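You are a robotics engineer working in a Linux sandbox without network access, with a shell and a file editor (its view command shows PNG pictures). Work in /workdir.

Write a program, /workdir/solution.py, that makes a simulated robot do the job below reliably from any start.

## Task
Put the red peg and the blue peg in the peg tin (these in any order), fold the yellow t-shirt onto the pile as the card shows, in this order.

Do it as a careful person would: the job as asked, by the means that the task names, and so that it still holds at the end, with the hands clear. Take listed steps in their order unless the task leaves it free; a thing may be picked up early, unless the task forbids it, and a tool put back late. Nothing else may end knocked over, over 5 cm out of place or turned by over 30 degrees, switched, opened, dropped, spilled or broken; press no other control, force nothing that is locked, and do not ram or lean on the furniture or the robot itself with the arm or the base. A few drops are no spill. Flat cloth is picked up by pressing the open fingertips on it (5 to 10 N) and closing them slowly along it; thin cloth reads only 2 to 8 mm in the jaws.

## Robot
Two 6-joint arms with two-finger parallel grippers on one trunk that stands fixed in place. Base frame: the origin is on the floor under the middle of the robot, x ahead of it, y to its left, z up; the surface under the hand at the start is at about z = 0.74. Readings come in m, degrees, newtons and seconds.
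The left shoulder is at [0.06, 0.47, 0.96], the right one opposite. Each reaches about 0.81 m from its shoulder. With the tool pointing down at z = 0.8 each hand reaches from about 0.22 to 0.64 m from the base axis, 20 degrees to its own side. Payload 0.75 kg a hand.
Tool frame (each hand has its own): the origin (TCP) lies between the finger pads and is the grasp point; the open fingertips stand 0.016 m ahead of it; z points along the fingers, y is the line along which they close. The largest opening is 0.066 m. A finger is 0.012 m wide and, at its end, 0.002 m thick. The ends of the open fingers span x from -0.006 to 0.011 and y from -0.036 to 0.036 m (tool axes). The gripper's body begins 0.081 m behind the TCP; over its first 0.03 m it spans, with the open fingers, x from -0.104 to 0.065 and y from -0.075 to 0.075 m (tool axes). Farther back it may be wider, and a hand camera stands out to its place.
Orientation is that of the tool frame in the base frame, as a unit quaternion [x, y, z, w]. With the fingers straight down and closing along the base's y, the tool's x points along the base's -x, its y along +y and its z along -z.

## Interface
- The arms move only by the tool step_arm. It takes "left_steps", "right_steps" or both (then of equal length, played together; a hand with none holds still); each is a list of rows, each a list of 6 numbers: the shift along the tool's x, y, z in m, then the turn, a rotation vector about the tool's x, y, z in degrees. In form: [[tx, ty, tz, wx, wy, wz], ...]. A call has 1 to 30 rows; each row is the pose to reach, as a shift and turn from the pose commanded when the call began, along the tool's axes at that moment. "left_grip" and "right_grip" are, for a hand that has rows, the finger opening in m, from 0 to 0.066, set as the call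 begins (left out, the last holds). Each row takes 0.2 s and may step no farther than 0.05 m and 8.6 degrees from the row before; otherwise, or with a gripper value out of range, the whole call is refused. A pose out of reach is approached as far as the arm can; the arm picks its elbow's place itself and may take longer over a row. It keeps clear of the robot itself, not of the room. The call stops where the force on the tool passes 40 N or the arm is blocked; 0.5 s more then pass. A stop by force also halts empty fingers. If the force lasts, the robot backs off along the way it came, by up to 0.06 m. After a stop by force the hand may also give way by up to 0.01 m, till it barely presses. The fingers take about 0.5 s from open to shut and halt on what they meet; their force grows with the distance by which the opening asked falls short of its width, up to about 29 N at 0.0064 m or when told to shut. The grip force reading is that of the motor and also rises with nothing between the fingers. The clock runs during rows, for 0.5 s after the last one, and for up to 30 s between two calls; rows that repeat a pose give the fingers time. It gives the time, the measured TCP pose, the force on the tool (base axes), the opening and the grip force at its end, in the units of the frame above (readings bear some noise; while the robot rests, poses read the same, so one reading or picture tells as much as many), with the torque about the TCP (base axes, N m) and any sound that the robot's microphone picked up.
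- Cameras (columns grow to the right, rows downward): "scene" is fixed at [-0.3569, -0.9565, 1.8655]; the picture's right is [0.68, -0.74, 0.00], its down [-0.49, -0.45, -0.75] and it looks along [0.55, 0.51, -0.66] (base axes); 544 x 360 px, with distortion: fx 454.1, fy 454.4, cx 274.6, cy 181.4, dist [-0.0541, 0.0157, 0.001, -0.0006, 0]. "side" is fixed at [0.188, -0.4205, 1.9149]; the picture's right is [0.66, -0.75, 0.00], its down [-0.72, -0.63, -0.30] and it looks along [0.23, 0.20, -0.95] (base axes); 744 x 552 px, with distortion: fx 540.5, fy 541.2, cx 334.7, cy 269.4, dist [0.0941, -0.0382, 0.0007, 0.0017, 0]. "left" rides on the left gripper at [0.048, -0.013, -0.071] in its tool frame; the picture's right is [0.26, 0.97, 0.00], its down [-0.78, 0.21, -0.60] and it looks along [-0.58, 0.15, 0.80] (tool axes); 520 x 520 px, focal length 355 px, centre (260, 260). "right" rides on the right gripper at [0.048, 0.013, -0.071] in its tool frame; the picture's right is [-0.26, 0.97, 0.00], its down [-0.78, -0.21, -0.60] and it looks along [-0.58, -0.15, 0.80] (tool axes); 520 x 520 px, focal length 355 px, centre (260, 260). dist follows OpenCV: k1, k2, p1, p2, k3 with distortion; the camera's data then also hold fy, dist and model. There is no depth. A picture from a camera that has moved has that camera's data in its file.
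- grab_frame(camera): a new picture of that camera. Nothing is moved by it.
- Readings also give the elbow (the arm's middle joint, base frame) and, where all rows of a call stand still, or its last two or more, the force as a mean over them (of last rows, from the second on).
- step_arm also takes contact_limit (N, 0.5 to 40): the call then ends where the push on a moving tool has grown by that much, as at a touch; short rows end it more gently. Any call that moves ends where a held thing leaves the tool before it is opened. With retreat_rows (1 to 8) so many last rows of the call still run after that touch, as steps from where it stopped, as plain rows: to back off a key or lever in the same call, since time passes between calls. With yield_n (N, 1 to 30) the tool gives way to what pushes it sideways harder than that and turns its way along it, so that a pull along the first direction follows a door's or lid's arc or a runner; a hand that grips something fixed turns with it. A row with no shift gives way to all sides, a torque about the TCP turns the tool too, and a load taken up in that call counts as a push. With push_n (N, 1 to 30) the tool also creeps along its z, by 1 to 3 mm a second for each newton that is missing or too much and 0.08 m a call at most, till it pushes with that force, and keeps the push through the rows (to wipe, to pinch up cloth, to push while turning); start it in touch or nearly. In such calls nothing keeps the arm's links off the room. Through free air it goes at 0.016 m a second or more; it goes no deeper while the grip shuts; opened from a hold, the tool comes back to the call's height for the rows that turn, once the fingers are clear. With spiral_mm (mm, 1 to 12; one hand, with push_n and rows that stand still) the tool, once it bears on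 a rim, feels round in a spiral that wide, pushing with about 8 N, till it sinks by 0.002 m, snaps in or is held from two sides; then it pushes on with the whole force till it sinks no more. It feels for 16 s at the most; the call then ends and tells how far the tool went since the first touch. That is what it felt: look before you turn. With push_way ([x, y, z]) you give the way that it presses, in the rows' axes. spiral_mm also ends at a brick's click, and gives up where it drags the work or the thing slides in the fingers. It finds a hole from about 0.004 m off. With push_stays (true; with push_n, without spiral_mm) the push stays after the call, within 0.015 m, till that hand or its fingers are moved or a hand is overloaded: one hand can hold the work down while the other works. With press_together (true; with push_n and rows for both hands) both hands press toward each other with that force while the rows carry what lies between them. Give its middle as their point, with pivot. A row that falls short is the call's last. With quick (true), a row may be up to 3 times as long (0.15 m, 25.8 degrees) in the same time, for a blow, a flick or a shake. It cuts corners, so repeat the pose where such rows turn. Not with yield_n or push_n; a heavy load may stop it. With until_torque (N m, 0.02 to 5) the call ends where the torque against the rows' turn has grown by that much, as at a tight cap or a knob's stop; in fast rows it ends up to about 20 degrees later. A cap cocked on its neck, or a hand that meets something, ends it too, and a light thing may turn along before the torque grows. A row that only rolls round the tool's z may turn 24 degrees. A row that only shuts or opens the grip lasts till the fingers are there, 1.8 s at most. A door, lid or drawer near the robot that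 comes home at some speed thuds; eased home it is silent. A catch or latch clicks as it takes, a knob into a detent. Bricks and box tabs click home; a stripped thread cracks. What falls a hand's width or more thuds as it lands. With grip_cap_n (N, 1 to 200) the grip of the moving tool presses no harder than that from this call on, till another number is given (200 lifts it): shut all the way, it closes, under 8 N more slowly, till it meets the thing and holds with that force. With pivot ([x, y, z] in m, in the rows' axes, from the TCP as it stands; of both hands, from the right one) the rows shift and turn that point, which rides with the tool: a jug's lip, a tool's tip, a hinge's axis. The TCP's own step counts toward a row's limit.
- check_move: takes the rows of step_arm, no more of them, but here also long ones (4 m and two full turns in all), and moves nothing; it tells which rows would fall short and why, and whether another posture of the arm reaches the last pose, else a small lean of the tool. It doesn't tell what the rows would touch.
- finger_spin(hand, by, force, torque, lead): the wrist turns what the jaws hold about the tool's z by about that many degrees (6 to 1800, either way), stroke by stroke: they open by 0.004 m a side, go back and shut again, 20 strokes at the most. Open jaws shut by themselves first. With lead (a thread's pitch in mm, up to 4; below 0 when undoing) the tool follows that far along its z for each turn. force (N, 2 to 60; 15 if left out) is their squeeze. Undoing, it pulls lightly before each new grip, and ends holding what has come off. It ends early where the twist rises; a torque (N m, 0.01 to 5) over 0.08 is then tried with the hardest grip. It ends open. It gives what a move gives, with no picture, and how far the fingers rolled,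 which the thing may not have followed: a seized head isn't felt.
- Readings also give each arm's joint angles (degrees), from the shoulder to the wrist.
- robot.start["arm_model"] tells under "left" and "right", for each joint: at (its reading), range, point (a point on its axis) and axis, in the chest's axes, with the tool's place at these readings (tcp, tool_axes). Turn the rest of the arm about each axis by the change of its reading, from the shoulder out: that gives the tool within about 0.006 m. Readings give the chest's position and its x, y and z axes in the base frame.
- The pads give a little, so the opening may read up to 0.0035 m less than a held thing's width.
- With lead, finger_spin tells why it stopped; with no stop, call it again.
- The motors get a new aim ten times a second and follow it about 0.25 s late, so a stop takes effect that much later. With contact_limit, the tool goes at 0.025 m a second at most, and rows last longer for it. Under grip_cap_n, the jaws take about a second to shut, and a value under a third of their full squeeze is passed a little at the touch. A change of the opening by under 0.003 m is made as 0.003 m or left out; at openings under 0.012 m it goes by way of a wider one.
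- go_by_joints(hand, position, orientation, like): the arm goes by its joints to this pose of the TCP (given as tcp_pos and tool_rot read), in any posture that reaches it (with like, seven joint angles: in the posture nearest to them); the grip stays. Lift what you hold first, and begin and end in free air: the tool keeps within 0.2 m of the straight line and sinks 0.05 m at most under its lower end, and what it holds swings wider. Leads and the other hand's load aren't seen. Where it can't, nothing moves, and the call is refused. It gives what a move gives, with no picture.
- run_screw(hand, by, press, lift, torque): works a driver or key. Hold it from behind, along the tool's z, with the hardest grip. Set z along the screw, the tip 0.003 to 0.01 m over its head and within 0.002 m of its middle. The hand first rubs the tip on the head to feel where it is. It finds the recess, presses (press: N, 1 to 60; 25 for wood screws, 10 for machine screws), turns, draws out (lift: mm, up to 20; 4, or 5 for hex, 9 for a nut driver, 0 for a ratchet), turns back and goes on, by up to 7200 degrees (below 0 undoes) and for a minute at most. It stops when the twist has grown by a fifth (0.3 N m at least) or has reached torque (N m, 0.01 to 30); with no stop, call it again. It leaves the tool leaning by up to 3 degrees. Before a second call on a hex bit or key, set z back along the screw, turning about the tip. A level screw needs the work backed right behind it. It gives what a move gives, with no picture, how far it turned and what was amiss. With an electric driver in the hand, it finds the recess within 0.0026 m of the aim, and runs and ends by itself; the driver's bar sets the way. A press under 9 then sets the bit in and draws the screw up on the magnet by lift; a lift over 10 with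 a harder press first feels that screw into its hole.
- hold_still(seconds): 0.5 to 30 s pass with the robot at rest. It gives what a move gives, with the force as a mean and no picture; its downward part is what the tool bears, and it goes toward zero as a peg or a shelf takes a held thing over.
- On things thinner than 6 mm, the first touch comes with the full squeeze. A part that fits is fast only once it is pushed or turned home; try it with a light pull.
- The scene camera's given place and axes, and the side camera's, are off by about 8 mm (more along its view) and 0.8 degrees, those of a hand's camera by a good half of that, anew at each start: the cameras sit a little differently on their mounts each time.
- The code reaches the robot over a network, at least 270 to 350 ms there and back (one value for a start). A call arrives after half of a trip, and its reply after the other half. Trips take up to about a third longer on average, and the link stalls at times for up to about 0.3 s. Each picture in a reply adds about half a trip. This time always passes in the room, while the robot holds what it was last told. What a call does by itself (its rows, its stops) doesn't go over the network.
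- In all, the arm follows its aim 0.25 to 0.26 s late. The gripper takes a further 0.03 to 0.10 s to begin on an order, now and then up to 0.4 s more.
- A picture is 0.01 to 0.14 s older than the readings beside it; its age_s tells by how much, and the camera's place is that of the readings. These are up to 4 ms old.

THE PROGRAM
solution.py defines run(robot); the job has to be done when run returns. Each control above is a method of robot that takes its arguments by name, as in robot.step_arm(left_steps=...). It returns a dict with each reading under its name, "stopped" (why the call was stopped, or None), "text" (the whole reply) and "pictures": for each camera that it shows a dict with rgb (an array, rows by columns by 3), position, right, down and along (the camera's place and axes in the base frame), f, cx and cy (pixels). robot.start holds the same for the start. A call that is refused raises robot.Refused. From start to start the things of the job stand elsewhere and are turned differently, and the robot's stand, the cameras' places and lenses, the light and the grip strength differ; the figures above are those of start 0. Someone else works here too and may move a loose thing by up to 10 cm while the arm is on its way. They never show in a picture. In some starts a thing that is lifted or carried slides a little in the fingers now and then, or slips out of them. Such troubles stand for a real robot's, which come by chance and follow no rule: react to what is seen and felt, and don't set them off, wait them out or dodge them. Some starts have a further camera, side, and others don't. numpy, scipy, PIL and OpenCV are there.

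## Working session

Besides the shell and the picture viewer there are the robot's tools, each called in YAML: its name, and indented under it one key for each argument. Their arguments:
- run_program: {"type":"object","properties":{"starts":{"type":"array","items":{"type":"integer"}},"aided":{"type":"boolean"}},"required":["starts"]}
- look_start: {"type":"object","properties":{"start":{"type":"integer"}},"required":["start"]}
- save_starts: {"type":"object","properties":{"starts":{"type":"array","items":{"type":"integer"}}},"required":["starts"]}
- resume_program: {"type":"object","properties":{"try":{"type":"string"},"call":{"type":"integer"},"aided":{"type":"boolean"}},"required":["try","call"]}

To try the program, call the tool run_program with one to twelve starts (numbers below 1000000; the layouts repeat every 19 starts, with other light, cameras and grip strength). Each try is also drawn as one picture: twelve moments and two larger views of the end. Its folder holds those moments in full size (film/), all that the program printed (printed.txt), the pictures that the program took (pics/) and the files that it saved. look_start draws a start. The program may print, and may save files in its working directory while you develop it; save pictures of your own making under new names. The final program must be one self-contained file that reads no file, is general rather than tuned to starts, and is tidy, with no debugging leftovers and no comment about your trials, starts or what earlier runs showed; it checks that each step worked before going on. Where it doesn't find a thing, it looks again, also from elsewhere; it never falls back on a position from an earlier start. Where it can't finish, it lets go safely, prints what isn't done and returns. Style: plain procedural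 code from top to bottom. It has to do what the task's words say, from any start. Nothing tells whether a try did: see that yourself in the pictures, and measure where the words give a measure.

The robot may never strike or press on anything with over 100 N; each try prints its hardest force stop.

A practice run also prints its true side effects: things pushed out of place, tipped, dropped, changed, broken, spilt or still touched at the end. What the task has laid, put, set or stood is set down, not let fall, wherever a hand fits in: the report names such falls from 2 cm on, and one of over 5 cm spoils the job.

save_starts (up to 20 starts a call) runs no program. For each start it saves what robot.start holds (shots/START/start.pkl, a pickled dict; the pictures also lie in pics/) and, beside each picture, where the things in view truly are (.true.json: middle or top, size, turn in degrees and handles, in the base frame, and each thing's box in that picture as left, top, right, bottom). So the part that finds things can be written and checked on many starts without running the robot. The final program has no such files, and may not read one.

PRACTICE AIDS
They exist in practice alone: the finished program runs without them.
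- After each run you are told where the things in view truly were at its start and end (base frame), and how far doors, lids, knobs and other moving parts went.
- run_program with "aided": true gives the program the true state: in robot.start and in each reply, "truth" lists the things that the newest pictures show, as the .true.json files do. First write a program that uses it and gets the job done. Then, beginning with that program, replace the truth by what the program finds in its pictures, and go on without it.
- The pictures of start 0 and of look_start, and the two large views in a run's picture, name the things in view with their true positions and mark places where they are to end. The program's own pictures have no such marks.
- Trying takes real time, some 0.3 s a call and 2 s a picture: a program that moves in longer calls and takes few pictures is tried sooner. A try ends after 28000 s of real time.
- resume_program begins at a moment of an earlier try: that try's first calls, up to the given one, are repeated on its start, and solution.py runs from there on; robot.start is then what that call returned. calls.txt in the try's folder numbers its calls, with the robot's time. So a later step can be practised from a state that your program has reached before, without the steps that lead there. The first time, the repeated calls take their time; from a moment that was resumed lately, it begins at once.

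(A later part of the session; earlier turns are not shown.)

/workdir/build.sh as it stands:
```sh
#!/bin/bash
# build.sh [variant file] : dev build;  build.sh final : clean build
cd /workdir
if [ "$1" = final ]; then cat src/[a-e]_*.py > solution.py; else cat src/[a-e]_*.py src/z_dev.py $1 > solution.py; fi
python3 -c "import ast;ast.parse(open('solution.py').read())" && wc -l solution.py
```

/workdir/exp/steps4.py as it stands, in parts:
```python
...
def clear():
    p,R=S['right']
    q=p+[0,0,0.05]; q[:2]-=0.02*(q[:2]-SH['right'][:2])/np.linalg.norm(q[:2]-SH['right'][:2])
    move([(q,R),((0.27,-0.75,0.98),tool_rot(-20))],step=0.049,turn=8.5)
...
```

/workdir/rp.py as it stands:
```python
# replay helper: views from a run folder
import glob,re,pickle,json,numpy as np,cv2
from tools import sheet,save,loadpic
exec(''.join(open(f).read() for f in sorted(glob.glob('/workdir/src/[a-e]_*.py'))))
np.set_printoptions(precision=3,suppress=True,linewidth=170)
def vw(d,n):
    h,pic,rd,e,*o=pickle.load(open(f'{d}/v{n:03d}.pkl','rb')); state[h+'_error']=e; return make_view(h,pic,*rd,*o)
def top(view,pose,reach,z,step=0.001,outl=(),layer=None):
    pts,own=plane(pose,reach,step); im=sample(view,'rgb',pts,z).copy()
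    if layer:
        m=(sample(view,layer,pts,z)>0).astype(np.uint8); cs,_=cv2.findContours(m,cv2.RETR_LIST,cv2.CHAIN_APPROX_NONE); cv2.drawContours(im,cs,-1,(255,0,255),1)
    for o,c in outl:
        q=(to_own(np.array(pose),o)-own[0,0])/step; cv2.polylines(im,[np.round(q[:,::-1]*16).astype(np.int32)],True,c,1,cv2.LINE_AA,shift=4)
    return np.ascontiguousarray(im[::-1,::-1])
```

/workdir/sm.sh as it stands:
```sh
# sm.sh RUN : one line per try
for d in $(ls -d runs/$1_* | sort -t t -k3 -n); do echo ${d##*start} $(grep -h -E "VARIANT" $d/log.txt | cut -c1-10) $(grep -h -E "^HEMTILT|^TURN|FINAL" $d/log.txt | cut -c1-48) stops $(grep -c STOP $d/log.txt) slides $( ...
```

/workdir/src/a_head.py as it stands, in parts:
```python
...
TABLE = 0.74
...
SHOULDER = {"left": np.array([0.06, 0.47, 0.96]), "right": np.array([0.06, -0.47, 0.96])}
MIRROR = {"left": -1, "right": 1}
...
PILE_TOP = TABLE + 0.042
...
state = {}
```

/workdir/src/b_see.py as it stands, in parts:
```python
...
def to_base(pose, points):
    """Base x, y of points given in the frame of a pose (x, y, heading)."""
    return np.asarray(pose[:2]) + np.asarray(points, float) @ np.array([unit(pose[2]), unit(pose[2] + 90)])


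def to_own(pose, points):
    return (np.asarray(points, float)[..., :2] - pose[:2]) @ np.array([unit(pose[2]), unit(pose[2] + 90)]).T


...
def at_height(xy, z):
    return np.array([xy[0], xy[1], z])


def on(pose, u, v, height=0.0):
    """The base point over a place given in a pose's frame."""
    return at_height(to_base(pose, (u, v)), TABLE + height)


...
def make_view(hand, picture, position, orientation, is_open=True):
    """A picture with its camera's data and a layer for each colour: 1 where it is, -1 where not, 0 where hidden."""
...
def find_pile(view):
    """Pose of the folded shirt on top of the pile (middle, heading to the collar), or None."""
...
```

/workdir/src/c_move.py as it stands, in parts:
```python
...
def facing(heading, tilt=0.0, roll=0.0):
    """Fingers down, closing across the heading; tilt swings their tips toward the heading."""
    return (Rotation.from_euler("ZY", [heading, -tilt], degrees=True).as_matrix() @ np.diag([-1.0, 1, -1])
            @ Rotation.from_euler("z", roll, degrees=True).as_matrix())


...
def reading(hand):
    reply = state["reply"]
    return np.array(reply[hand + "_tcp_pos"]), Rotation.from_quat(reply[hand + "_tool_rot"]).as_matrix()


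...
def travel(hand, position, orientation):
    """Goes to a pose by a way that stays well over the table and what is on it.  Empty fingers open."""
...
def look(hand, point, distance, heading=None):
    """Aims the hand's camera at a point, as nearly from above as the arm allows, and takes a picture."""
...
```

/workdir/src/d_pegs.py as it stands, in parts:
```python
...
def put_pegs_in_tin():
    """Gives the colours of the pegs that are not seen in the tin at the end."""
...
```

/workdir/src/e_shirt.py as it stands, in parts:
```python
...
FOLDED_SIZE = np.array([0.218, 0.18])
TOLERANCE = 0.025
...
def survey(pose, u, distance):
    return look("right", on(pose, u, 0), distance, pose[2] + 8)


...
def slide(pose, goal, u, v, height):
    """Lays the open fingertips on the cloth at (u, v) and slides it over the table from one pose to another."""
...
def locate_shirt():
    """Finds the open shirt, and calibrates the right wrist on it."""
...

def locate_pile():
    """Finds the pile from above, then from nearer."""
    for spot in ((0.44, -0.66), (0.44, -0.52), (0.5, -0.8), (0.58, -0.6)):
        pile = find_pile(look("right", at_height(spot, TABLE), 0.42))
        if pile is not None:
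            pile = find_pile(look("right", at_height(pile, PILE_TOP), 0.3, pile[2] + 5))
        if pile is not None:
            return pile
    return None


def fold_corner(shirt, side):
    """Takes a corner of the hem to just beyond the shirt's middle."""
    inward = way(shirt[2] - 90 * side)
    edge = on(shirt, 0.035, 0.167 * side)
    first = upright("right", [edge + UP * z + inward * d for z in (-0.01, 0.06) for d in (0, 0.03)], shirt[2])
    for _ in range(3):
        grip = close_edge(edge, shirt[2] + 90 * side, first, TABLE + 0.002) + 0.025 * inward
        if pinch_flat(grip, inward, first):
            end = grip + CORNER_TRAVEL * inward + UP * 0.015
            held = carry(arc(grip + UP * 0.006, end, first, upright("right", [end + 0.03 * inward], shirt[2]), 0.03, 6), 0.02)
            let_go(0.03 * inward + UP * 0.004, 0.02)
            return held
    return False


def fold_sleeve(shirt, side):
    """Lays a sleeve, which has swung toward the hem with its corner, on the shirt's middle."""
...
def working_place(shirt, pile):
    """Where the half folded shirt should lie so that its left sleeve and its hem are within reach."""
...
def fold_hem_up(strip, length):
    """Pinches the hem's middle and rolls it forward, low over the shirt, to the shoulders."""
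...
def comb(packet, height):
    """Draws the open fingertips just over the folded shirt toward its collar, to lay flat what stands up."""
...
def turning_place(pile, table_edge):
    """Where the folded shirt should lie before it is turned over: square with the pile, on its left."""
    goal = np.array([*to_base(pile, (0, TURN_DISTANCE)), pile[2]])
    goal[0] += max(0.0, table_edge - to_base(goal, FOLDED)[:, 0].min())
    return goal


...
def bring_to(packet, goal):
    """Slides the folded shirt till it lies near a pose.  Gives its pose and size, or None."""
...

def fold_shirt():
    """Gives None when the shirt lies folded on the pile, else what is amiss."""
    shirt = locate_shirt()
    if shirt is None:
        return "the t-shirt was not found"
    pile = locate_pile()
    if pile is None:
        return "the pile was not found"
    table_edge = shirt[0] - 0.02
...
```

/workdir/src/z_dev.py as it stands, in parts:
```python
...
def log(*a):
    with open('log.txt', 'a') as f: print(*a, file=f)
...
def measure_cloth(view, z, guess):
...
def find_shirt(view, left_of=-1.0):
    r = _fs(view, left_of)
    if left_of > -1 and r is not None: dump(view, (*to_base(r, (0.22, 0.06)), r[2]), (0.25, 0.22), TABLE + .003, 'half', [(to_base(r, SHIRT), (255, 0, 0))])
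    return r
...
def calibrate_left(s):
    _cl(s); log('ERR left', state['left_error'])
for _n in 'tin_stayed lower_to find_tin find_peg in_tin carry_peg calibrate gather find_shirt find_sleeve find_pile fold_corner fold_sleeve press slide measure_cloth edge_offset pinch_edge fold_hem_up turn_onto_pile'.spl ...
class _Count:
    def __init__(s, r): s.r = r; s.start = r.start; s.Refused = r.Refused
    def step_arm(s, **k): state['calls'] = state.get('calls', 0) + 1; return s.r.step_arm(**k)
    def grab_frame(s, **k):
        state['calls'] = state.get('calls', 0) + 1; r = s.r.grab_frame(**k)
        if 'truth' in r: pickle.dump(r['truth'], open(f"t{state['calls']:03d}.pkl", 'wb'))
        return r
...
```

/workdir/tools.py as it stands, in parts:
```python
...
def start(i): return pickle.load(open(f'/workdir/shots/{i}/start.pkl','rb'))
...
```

```bash
cd /workdir && python3 - <<'E'
s=open('src/e_shirt.py').read()
a=s.index('def fold_shirt'); 
s=s[:a]+'''def fold_sides_in(shirt, pile):
    """Gives the pose and size of the strip that this leaves, or None."""
    if not (fold_corner(shirt, -1) and fold_sleeve(shirt, -1)):
        return None
    for attempt in range(3):
        shirt = find_shirt(look("right", on(shirt, 0.19, 0.05), 0.48, shirt[2] + 8), -0.04)
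        if shirt is None:
            return None
        goal = working_place(shirt, pile)
        if np.linalg.norm(goal[:2] - shirt[:2]) < 0.018 or attempt == 2:
            break
        for u in (0.33, 0.11):
            slide(shirt, goal, u, -0.04, -0.002)
        shirt = goal
    if not (fold_corner(shirt, 1) and fold_sleeve(shirt, 1)):
        return None
    strip = np.array([*to_base(shirt, (0.22, 0)), shirt[2]])
    return measure_cloth(survey(strip, -0.03, 0.48), TABLE + 0.006, strip)


def fold_shirt():
    """Gives None when the shirt lies folded on the pile, else what is amiss."""
    shirt = locate_shirt()
    if shirt is None:
        return "the t-shirt was not found"
    pile = locate_pile()
    if pile is None:
        return "the pile was not found"

    found = fold_sides_in(shirt, pile)
    if found is None or found[1][1] > FOLDED_SIZE[1] + TOLERANCE:
        return "the t-shirt's sides are not folded in"
    strip, size, _ = found

    if not fold_hem_up(strip, size[0]):
        return "the t-shirt's hem could not be held"
    goal = turning_place(pile, shirt[0] - 0.02)
    found = bring_to(np.array([*to_base(strip, (0.11, 0)), strip[2]]), goal)
    for height in (0.032, 0.027):
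        if found is not None:
            comb(found[0], height)
            found = bring_to(found[0], goal)
    if found is None or np.any(found[1] > FOLDED_SIZE + 2 * TOLERANCE):
        return "the t-shirt's hem is not folded up"
    packet, size = found

    pile = locate_pile(pile)
    if pile is None:
        return "the pile was not found again"
    held = turn_onto_pile(packet, size[1], pile)
    found = measure_cloth(look("right", at_height(pile, PILE_TOP), 0.36, pile[2] + 5), PILE_TOP + 0.012, pile)
    if not held or found is None:
        return "the folded t-shirt is not on the pile"
    edges = np.abs(to_own(pile, found[0])) + np.abs(found[1] - FOLDED_SIZE) / 2
    if edges.max() > TOLERANCE or abs(found[0][2] - pile[2]) > 10:
        return "the folded t-shirt does not lie square on the pile"
    return None


# ---------------------------------------------------------------- the job

def park(hand):
    travel(hand, np.array([0.34, -0.43 * MIRROR[hand], 1.06]), facing(0))


def run(robot):
    state.clear()
    state.update(robot=robot, reply=robot.start)
    for hand in SHOULDER:
        state[hand] = reading(hand)
        if hand in robot.start["pictures"]:
            make_view(hand, robot.start["pictures"][hand], *reading(hand))

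    park("left")
    shirt = locate_shirt()
    park("right")
    if shirt is not None:
        calibrate_left(shirt)

    missing = put_pegs_in_tin()
    park("left")
    if missing:
        print("Not done: the tin lacks the " + " and the ".join(missing) + " peg, and the t-shirt is not folded.")
        return

    problem = fold_shirt()
    print("Done." if problem is None else "Not done: " + problem + ".")
'''
a=s.index('def locate_pile'); b=s.index('def fold_corner')
s=s[:a]+'''def locate_pile(pile=None):
    """Finds the pile from near by, and first from high above if need be."""
    for spot in (None, (0.44, -0.66), (0.44, -0.52), (0.5, -0.8), (0.58, -0.6)):
        if spot is not None:
            pile = find_pile(look("right", at_height(spot, TABLE), 0.42))
        if pile is not None:
            pile = find_pile(look("right", at_height(pile, PILE_TOP), 0.3, pile[2] + 5))
        if pile is not None:
            return pile
    return None


'''+s[b:]
open('src/e_shirt.py','w').write(s)
s=open('src/z_dev.py').read()
s=s.replace("class _Count:","""_tpth = turning_path
def turning_path(*a):
    state['turn'] = a[4:]; return _tpth(*a)
_top = turn_onto_pile
def turn_onto_pile(*a):
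    r = _top(*a); log('TURN', *state['turn']); return r
class _Count:""")
open('src/z_dev.py','w').write(s)
E
./build.sh; cat ks.py; python3 -c "
print([(k,k%19) for k in range(1197,1197+19)])"
```

```text
1112 solution.py
# ks.py MOD lay:variant ... : fresh start numbers
import sys,glob
used={int(d.split('start')[-1]) for d in glob.glob('runs/*_start*')}; m=int(sys.argv[1]); out=[]
for a in sys.argv[2:]:
    l,n=map(int,a.split(':')); k=next(k for k in range(912,99999) if k%19==l and k//19%m==n and k not in used); used.add(k); out.append(k)
print(out)
[(1197, 0), (1198, 1), (1199, 2), (1200, 3), (1201, 4), (1202, 5), (1203, 6), (1204, 7), (1205, 8), (1206, 9), (1207, 10), (1208, 11), (1209, 12), (1210, 13), (1211, 14), (1212, 15), (1213, 16), (1214, 17), (1215, 18)]
```

run_program:
  starts: [1197,1198,1200,1202,1203,1205,1206,1208,1209,1212,1214,1215]

```text
start 1197: the program ran to its end; ended at 342 s after 204 calls; force stops 0; side effects: none; picture: runs/027_start1197/film.png
truly, at the start (base frame, m): red peg middle [0.324, 0.203, 0.748], turned -159.0 degrees; wash tin top [0.395, 0.07, 0.744], turned -90.0 degrees; blue peg middle [0.28, 0.014, 0.748], turned 105.0 degrees; yellow t-shirt middle [0.431, -0.28, 0.742], its own corners (two of the hem, then the upper outer ends) [[0.209, -0.458, 0.742], [0.191, -0.126, 0.742], [0.533, -0.022, 0.743], [0.559, -0.526, 0.743]], the middle of its top edge [0.634, -0.269, 0.742], 100% lying open; peg tin middle [0.395, 0.07, 0.757], turned -90.0 degrees
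truly, at the end (base frame, m): red peg middle [0.412, 0.069, 0.752], turned -92.0 degrees; wash tin top [0.389, 0.072, 0.744], turned -92.0 degrees; blue peg middle [0.38, 0.076, 0.752], turned 86.0 degrees; yellow t-shirt middle [0.338, -0.712, 0.796], its own corners (two of the hem, then the upper outer ends) [[0.397, -0.758, 0.789], [0.41, -0.75, 0.793], [0.395, -0.681, 0.791], [0.38, -0.758, 0.799]], the middle of its top edge [0.456, -0.728, 0.782], 28% lying open; folded blue t-shirt middle [0.344, -0.709, 0.771], turned -105.0 degrees; folded green t-shirt middle [0.354, -0.709, 0.75], turned -108.0 degrees
Done.

start 1198: the program ran to its end; ended at 324 s after 196 calls; force stops 0; side effects: none; picture: runs/027_start1198/film.png
truly, at the start (base frame, m): red peg middle [0.322, 0.294, 0.748], turned -81.0 degrees; wash tin top [0.445, 0.22, 0.744], turned -90.0 degrees; blue peg middle [0.41, 0.106, 0.748], turned 21.0 degrees; yellow t-shirt middle [0.481, -0.129, 0.742], its own corners (two of the hem, then the upper outer ends) [[0.259, -0.308, 0.742], [0.241, 0.025, 0.742], [0.583, 0.129, 0.743], [0.609, -0.376, 0.743]], the middle of its top edge [0.684, -0.119, 0.742], 100% lying open; peg tin middle [0.445, 0.22, 0.757], turned -90.0 degrees
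truly, at the end (base frame, m): red peg middle [0.418, 0.224, 0.752], turned -88.0 degrees; wash tin top [0.442, 0.222, 0.744], turned -88.0 degrees; blue peg middle [0.448, 0.22, 0.752], turned 91.0 degrees; yellow t-shirt middle [0.375, -0.515, 0.795], its own corners (two of the hem, then the upper outer ends) [[0.473, -0.45, 0.786], [0.443, -0.531, 0.79], [0.431, -0.486, 0.787], [0.417, -0.576, 0.8]], the middle of its top edge [0.496, -0.524, 0.783], 28% lying open; folded blue t-shirt middle [0.393, -0.514, 0.771], turned -94.0 degrees; folded green t-shirt middle [0.403, -0.515, 0.75], turned -97.0 degrees; peg tin middle [0.442, 0.222, 0.757], turned -88.0 degrees
Done.

start 1200: the program ran to its end; ended at 335 s after 204 calls; force stops 0; side effects: none; picture: runs/027_start1200/film.png
truly, at the start (base frame, m): red peg middle [0.315, -0.003, 0.748], turned -79.0 degrees; wash tin top [0.495, 0.07, 0.744], turned -90.0 degrees; blue peg middle [0.382, 0.029, 0.748], turned -129.0 degrees; yellow t-shirt middle [0.531, -0.28, 0.742], its own corners (two of the hem, then the upper outer ends) [[0.309, -0.458, 0.742], [0.291, -0.126, 0.742], [0.633, -0.022, 0.743], [0.659, -0.526, 0.743]], the middle of its top edge [0.734, -0.269, 0.742], 100% lying open; peg tin middle [0.495, 0.07, 0.757], turned -90.0 degrees
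truly, at the end (base frame, m): red peg middle [0.513, 0.073, 0.752], turned -88.0 degrees; wash tin top [0.492, 0.073, 0.744], turned -92.0 degrees; blue peg middle [0.484, 0.072, 0.752], turned -92.0 degrees; yellow t-shirt middle [0.518, -0.679, 0.798], its own corners (two of the hem, then the upper outer ends) [[0.538, -0.552, 0.804], [0.591, -0.66, 0.789], [0.548, -0.612, 0.788], [0.589, -0.713, 0.801]], the middle of its top edge [0.615, -0.621, 0.783], 26% lying open; folded blue t-shirt middle [0.517, -0.669, 0.771], turned -63.0 degrees; folded green t-shirt middle [0.524, -0.664, 0.75], turned -66.0 degrees
Done.

start 1202: the program ran to its end; ended at 338 s after 199 calls; force stops 0; side effects: none; picture: runs/027_start1202/film.png
truly, at the start (base frame, m): red peg middle [0.276, 0.146, 0.748], turned -151.0 degrees; wash tin top [0.395, 0.02, 0.744], turned -90.0 degrees; blue peg middle [0.255, -0.077, 0.748], turned 26.0 degrees; yellow t-shirt middle [0.431, -0.33, 0.742], its own corners (two of the hem, then the upper outer ends) [[0.209, -0.508, 0.742], [0.191, -0.176, 0.742], [0.533, -0.072, 0.743], [0.559, -0.576, 0.743]], the middle of its top edge [0.634, -0.319, 0.742], 100% lying open; peg tin middle [0.395, 0.02, 0.757], turned -90.0 degrees; folding card middle [0.789, -0.509, 0.873], turned -85.0 degrees; folded blue t-shirt middle [0.367, -0.737, 0.771], turned -72.0 degrees; folded green t-shirt middle [0.376, -0.726, 0.75], turned -75.0 degrees
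truly, at the end (base frame, m): red peg middle [0.409, 0.018, 0.752], turned -89.0 degrees; wash tin top [0.399, 0.019, 0.744], turned -90.0 degrees; blue peg middle [0.388, 0.016, 0.752], turned 89.0 degrees; yellow t-shirt middle [0.363, -0.741, 0.796], its own corners (two of the hem, then the upper outer ends) [[0.408, -0.714, 0.783], [0.43, -0.734, 0.786], [0.407, -0.673, 0.801], [0.421, -0.785, 0.802]], the middle of its top edge [0.47, -0.69, 0.783], 27% lying open; folded blue t-shirt middle [0.367, -0.737, 0.771], turned -72.0 degrees; folded green t-shirt middle [0.376, -0.726, 0.75], turned -75.0 degrees
Done.

start 1203: the program ran to its end; ended at 299 s after 180 calls; force stops 0; side effects: none; picture: runs/027_start1203/film.png
truly, at the start (base frame, m): red peg middle [0.369, 0.117, 0.748], turned -80.0 degrees; wash tin top [0.455, 0.08, 0.744], turned 83.0 degrees; blue peg middle [0.317, 0.175, 0.748], turned -79.0 degrees; yellow t-shirt middle [0.531, -0.28, 0.742], its own corners (two of the hem, then the upper outer ends) [[0.309, -0.458, 0.742], [0.291, -0.126, 0.742], [0.633, -0.022, 0.743], [0.659, -0.526, 0.743]], the middle of its top edge [0.734, -0.269, 0.742], 100% lying open; peg tin middle [0.455, 0.08, 0.757], turned 83.0 degrees
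truly, at the end (base frame, m): red peg middle [0.428, 0.089, 0.752], turned -97.0 degrees; wash tin top [0.451, 0.084, 0.744], turned 83.0 degrees; blue peg middle [0.457, 0.085, 0.752], turned -96.0 degrees; yellow t-shirt middle [0.532, -0.687, 0.796], its own corners (two of the hem, then the upper outer ends) [[0.616, -0.596, 0.786], [0.606, -0.69, 0.79], [0.568, -0.626, 0.79], [0.589, -0.733, 0.796]], the middle of its top edge [0.649, -0.687, 0.783], 28% lying open; folded blue t-shirt middle [0.545, -0.689, 0.771], turned -85.0 degrees; folded green t-shirt middle [0.557, -0.682, 0.75], turned -88.0 degrees
Done.

start 1205: the program ran to its end; ended at 303 s after 189 calls; force stops 0; side effects: none; picture: runs/027_start1205/film.png
truly, at the start (base frame, m): red peg middle [0.464, 0.157, 0.748], turned 82.0 degrees; wash tin top [0.352, 0.241, 0.744], turned -9.0 degrees; blue peg middle [0.302, 0.011, 0.748], turned -4.0 degrees; yellow t-shirt middle [0.481, -0.23, 0.742], its own corners (two of the hem, then the upper outer ends) [[0.259, -0.408, 0.742], [0.241, -0.076, 0.742], [0.583, 0.028, 0.743], [0.609, -0.476, 0.743]], the middle of its top edge [0.684, -0.219, 0.742], 100% lying open; peg tin middle [0.352, 0.241, 0.757], turned -9.0 degrees
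truly, at the end (base frame, m): red peg middle [0.36, 0.258, 0.752], turned 172.0 degrees; wash tin top [0.351, 0.235, 0.744], turned -8.0 degrees; blue peg middle [0.35, 0.228, 0.752], turned -9.0 degrees; yellow t-shirt middle [0.385, -0.601, 0.794], its own corners (two of the hem, then the upper outer ends) [[0.507, -0.587, 0.793], [0.442, -0.647, 0.79], [0.449, -0.578, 0.791], [0.404, -0.663, 0.804]], the middle of its top edge [0.497, -0.638, 0.783], 29% lying open; folded blue t-shirt middle [0.397, -0.605, 0.771], turned -116.0 degrees; folded green t-shirt middle [0.406, -0.601, 0.75], turned -119.0 degrees; peg tin middle [0.351, 0.235, 0.757], turned -8.0 degrees
Done.

start 1206: the program ran to its end; ended at 294 s after 175 calls; force stops 0; side effects: none; picture: runs/027_start1206/film.png
truly, at the start (base frame, m): red peg middle [0.388, 0.013, 0.748], turned 99.0 degrees; wash tin top [0.495, 0.02, 0.744], turned -90.0 degrees; blue peg middle [0.402, 0.18, 0.748], turned -90.0 degrees; yellow t-shirt middle [0.531, -0.329, 0.742], its own corners (two of the hem, then the upper outer ends) [[0.309, -0.508, 0.742], [0.291, -0.175, 0.742], [0.633, -0.071, 0.743], [0.659, -0.575, 0.743]], the middle of its top edge [0.734, -0.319, 0.742], 100% lying open; peg tin middle [0.495, 0.02, 0.757], turned -90.0 degrees
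truly, at the end (base frame, m): red peg middle [0.472, 0.025, 0.752], turned 90.0 degrees; wash tin top [0.488, 0.022, 0.744], turned -89.0 degrees; blue peg middle [0.497, 0.022, 0.752], turned -90.0 degrees; yellow t-shirt middle [0.516, -0.748, 0.795], its own corners (two of the hem, then the upper outer ends) [[0.587, -0.757, 0.789], [0.587, -0.769, 0.791], [0.577, -0.705, 0.796], [0.575, -0.799, 0.8]], the middle of its top edge [0.639, -0.729, 0.783], 29% lying open; folded blue t-shirt middle [0.524, -0.752, 0.771], turned -87.0 degrees; folded green t-shirt middle [0.535, -0.746, 0.75], turned -90.0 degrees
Done.

start 1208: the program ran to its end; ended at 308 s after 197 calls; force stops 0; side effects: none; picture: runs/027_start1208/film.png
truly, at the start (base frame, m): red peg middle [0.3, 0.028, 0.748], turned 65.0 degrees; wash tin top [0.445, 0.07, 0.744], turned -90.0 degrees; blue peg middle [0.343, 0.161, 0.748], turned 141.0 degrees; yellow t-shirt middle [0.481, -0.28, 0.742], its own corners (two of the hem, then the upper outer ends) [[0.259, -0.458, 0.742], [0.241, -0.126, 0.742], [0.583, -0.022, 0.743], [0.609, -0.526, 0.743]], the middle of its top edge [0.684, -0.269, 0.742], 100% lying open; peg tin middle [0.445, 0.07, 0.757], turned -90.0 degrees; folded blue t-shirt middle [0.414, -0.679, 0.771], turned -98.0 degrees; folded green t-shirt middle [0.424, -0.683, 0.75], turned -101.0 degrees; folding card middle [0.776, -0.61, 0.873], turned -88.0 degrees
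truly, at the end (base frame, m): red peg middle [0.466, 0.073, 0.752], turned 90.0 degrees; wash tin top [0.442, 0.072, 0.744], turned -91.0 degrees; blue peg middle [0.433, 0.074, 0.752], turned 89.0 degrees; yellow t-shirt middle [0.413, -0.681, 0.796], its own corners (two of the hem, then the upper outer ends) [[0.504, -0.623, 0.787], [0.486, -0.723, 0.786], [0.474, -0.631, 0.795], [0.446, -0.747, 0.802]], the middle of its top edge [0.528, -0.696, 0.783], 27% lying open; folded blue t-shirt middle [0.414, -0.679, 0.771], turned -98.0 degrees; folded green t-shirt middle [0.424, -0.683, 0.75], turned -101.0 degrees; folding card middle [0.776, -0.61, 0.873], turned -88.0 degrees
Done.

start 1209: the program ran to its end; ended at 315 s after 193 calls; force stops 0; side effects: none; picture: runs/027_start1209/film.png
truly, at the start (base frame, m): red peg middle [0.431, 0.008, 0.748], turned 67.0 degrees; wash tin top [0.326, 0.114, 0.744], turned -177.0 degrees; blue peg middle [0.294, -0.12, 0.748], turned 157.0 degrees; yellow t-shirt middle [0.481, -0.33, 0.742], its own corners (two of the hem, then the upper outer ends) [[0.259, -0.508, 0.742], [0.241, -0.176, 0.742], [0.583, -0.072, 0.743], [0.609, -0.576, 0.743]], the middle of its top edge [0.684, -0.319, 0.742], 100% lying open; peg tin middle [0.326, 0.114, 0.757], turned -177.0 degrees; folded blue t-shirt middle [0.366, -0.677, 0.771], turned -87.0 degrees; folded green t-shirt middle [0.377, -0.671, 0.75], turned -90.0 degrees
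truly, at the end (base frame, m): red peg middle [0.326, 0.135, 0.752], turned -1.0 degrees; wash tin top [0.325, 0.117, 0.744], turned -175.0 degrees; blue peg middle [0.324, 0.106, 0.752], turned -178.0 degrees; yellow t-shirt middle [0.357, -0.677, 0.796], its own corners (two of the hem, then the upper outer ends) [[0.45, -0.611, 0.786], [0.421, -0.668, 0.79], [0.405, -0.619, 0.791], [0.401, -0.736, 0.801]], the middle of its top edge [0.477, -0.675, 0.783], 27% lying open; folded blue t-shirt middle [0.366, -0.677, 0.771], turned -87.0 degrees; folded green t-shirt middle [0.377, -0.671, 0.75], turned -90.0 degrees; peg tin middle [0.325, 0.117, 0.757], turned -175.0 degrees
Done.

start 1212: the program ran to its end; ended at 322 s after 195 calls; force stops 0; side effects: none; picture: runs/027_start1212/film.png
truly, at the start (base frame, m): red peg middle [0.292, 0.034, 0.748], turned 126.0 degrees; wash tin top [0.445, 0.17, 0.744], turned -90.0 degrees; blue peg middle [0.298, 0.289, 0.748], turned -153.0 degrees; yellow t-shirt middle [0.481, -0.179, 0.742], its own corners (two of the hem, then the upper outer ends) [[0.259, -0.358, 0.742], [0.241, -0.025, 0.742], [0.583, 0.079, 0.743], [0.609, -0.426, 0.743]], the middle of its top edge [0.684, -0.169, 0.742], 100% lying open; peg tin middle [0.445, 0.17, 0.757], turned -90.0 degrees
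truly, at the end (base frame, m): red peg middle [0.467, 0.175, 0.752], turned 91.0 degrees; wash tin top [0.444, 0.171, 0.744], turned -90.0 degrees; blue peg middle [0.435, 0.169, 0.752], turned -91.0 degrees; yellow t-shirt middle [0.481, -0.579, 0.795], its own corners (two of the hem, then the upper outer ends) [[0.54, -0.493, 0.792], [0.547, -0.557, 0.79], [0.51, -0.513, 0.79], [0.547, -0.604, 0.798]], the middle of its top edge [0.577, -0.525, 0.783], 27% lying open; folded blue t-shirt middle [0.499, -0.577, 0.771], turned -67.0 degrees; folded green t-shirt middle [0.506, -0.569, 0.75], turned -70.0 degrees; peg tin middle [0.444, 0.171, 0.757], turned -90.0 degrees
Done.

start 1214: the program ran to its end; ended at 419 s after 271 calls; force stops 0; side effects: none; picture: runs/027_start1214/film.png
truly, at the start (base frame, m): red peg middle [0.328, 0.06, 0.748], turned -82.0 degrees; wash tin top [0.495, 0.12, 0.744], turned -90.0 degrees; blue peg middle [0.392, 0.129, 0.748], turned 123.0 degrees; yellow t-shirt middle [0.531, -0.23, 0.742], its own corners (two of the hem, then the upper outer ends) [[0.309, -0.408, 0.742], [0.291, -0.076, 0.742], [0.633, 0.028, 0.743], [0.659, -0.476, 0.743]], the middle of its top edge [0.734, -0.219, 0.742], 100% lying open; peg tin middle [0.495, 0.12, 0.757], turned -90.0 degrees
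truly, at the end (base frame, m): red peg middle [0.484, 0.138, 0.752], turned -92.0 degrees; wash tin top [0.507, 0.123, 0.744], turned -92.0 degrees; blue peg middle [0.514, 0.125, 0.752], turned 89.0 degrees; yellow t-shirt middle [0.466, -0.607, 0.795], its own corners (two of the hem, then the upper outer ends) [[0.549, -0.554, 0.786], [0.547, -0.648, 0.788], [0.518, -0.546, 0.793], [0.528, -0.643, 0.797]], the middle of its top edge [0.581, -0.599, 0.769], 27% lying open; folded blue t-shirt middle [0.455, -0.606, 0.771], turned -76.0 degrees; folded green t-shirt middle [0.465, -0.594, 0.75], turned -78.0 degrees
Done.

start 1215: the program ran to its end; ended at 332 s after 199 calls; force stops 0; side effects: none; picture: runs/027_start1215/film.png
truly, at the start (base frame, m): red peg middle [0.461, 0.207, 0.748], turned 179.0 degrees; wash tin top [0.545, 0.07, 0.744], turned -90.0 degrees; blue peg middle [0.437, 0.077, 0.748], turned 42.0 degrees; yellow t-shirt middle [0.581, -0.28, 0.742], its own corners (two of the hem, then the upper outer ends) [[0.359, -0.458, 0.742], [0.341, -0.126, 0.742], [0.683, -0.022, 0.743], [0.709, -0.526, 0.743]], the middle of its top edge [0.784, -0.269, 0.742], 100% lying open; peg tin middle [0.545, 0.07, 0.757], turned -90.0 degrees
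truly, at the end (base frame, m): red peg middle [0.556, 0.072, 0.752], turned -87.0 degrees; wash tin top [0.532, 0.073, 0.744], turned -87.0 degrees; blue peg middle [0.526, 0.07, 0.752], turned 91.0 degrees; yellow t-shirt middle [0.52, -0.679, 0.795], its own corners (two of the hem, then the upper outer ends) [[0.588, -0.581, 0.789], [0.609, -0.656, 0.788], [0.55, -0.623, 0.789], [0.585, -0.694, 0.795]], the middle of its top edge [0.619, -0.636, 0.782], 26% lying open; folded blue t-shirt middle [0.508, -0.669, 0.771], turned -61.0 degrees; folded green t-shirt middle [0.515, -0.665, 0.75], turned -64.0 degrees
Done.
```

```bash
cd /workdir && bash sm.sh 027; cat fin.py; python3 fin.py 027 all 6
```

```text
1197 TURN 0 18 FINAL [ 4. -1.] 1.5 [216. 184.] 0.85 stops 1 slides 1
1198 TURN 0 18 FINAL [-6. -1.] -2.5 [224. 187.] 0.844 stops 0 slides 3
1200 TURN 0 0 FINAL [ 4. -9.] 4.5 [214. 177.] 0.816 stops 4 slides 1
1202 TURN 0 18 FINAL [ 5. -1.] -1.0 [211. 181.] 0.853 stops 3 slides 1
1203 TURN 0 0 FINAL [-3. 5.] -1.0 [222. 179.] 0.836 stops 1 slides 1
1205 TURN 0 18 FINAL [-5. -3.] 1.5 [220. 187.] 0.855 stops 1 slides 1
1206 TURN 6 0 FINAL [2. 3.] 2.5 [229. 183.] 0.909 stops 1 slides 1
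1208 TURN 0 18 FINAL [ 6. -4.] -3.5 [220. 187.] 0.819 stops 1 slides 1
1209 TURN 0 18 FINAL [ 2. -0.] -2.0 [223. 175.] 0.86 stops 2 slides 1
1212 TURN 0 18 FINAL [-8. 6.] 0.5 [225. 177.] 0.845 stops 1 slides 1
1214 TURN 0 18 FINAL [18. -1.] -8.5 [223. 177.] 0.899 stops 0 slides 1
1215 TURN 3 0 FINAL [ 17. -12.] -7.5 [217. 179.] 0.821 stops 7 slides 1
# fin.py RUN starts [cols]: last right-camera picture, enlarged top view with the pile's true outline
import sys
from rp import *
ims=[]
ks=sys.argv[2].split(',') if len(sys.argv)>2 and sys.argv[2]!='all' else sorted((d.split('start')[-1] for d in glob.glob(f'runs/{sys.argv[1]}_*')),key=int)
cols=int(sys.argv[3]) if len(sys.argv)>3 else 4
for k in ks:
    d=f'runs/{sys.argv[1]}_start{k}'; L=open(d+'/log.txt').read().split('\n'); l=[l for l in L if 'measure_cloth' in l and '0.7940' in l]
    if not l: continue
    l=l[-1]; n=int(re.search(r'#(\d+)',l).group(1)); p=[float(x) for x in re.search(r'\[(.*?)\]',l).group(1).split()]
    state.clear(); v=vw(d,n); im=top(v,p,(0.14,0.13),PILE_TOP+.008,0.0007,outl=[(to_base(p,np.array([(1,1),(1,-1),(-1,-1),(-1,1)])*[.1145,.0945]),(0,0,255))]); cv2.putText(im,k,(2,14),0,0.5,(0,255,0),1); ims.append(im)
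while len(ims)%cols: ims.append(ims[0]*0)
cv2.imwrite('v/a.png',np.vstack([np.hstack(ims[i:i+cols]) for i in range(0,len(ims),cols)])[...,::-1])
```

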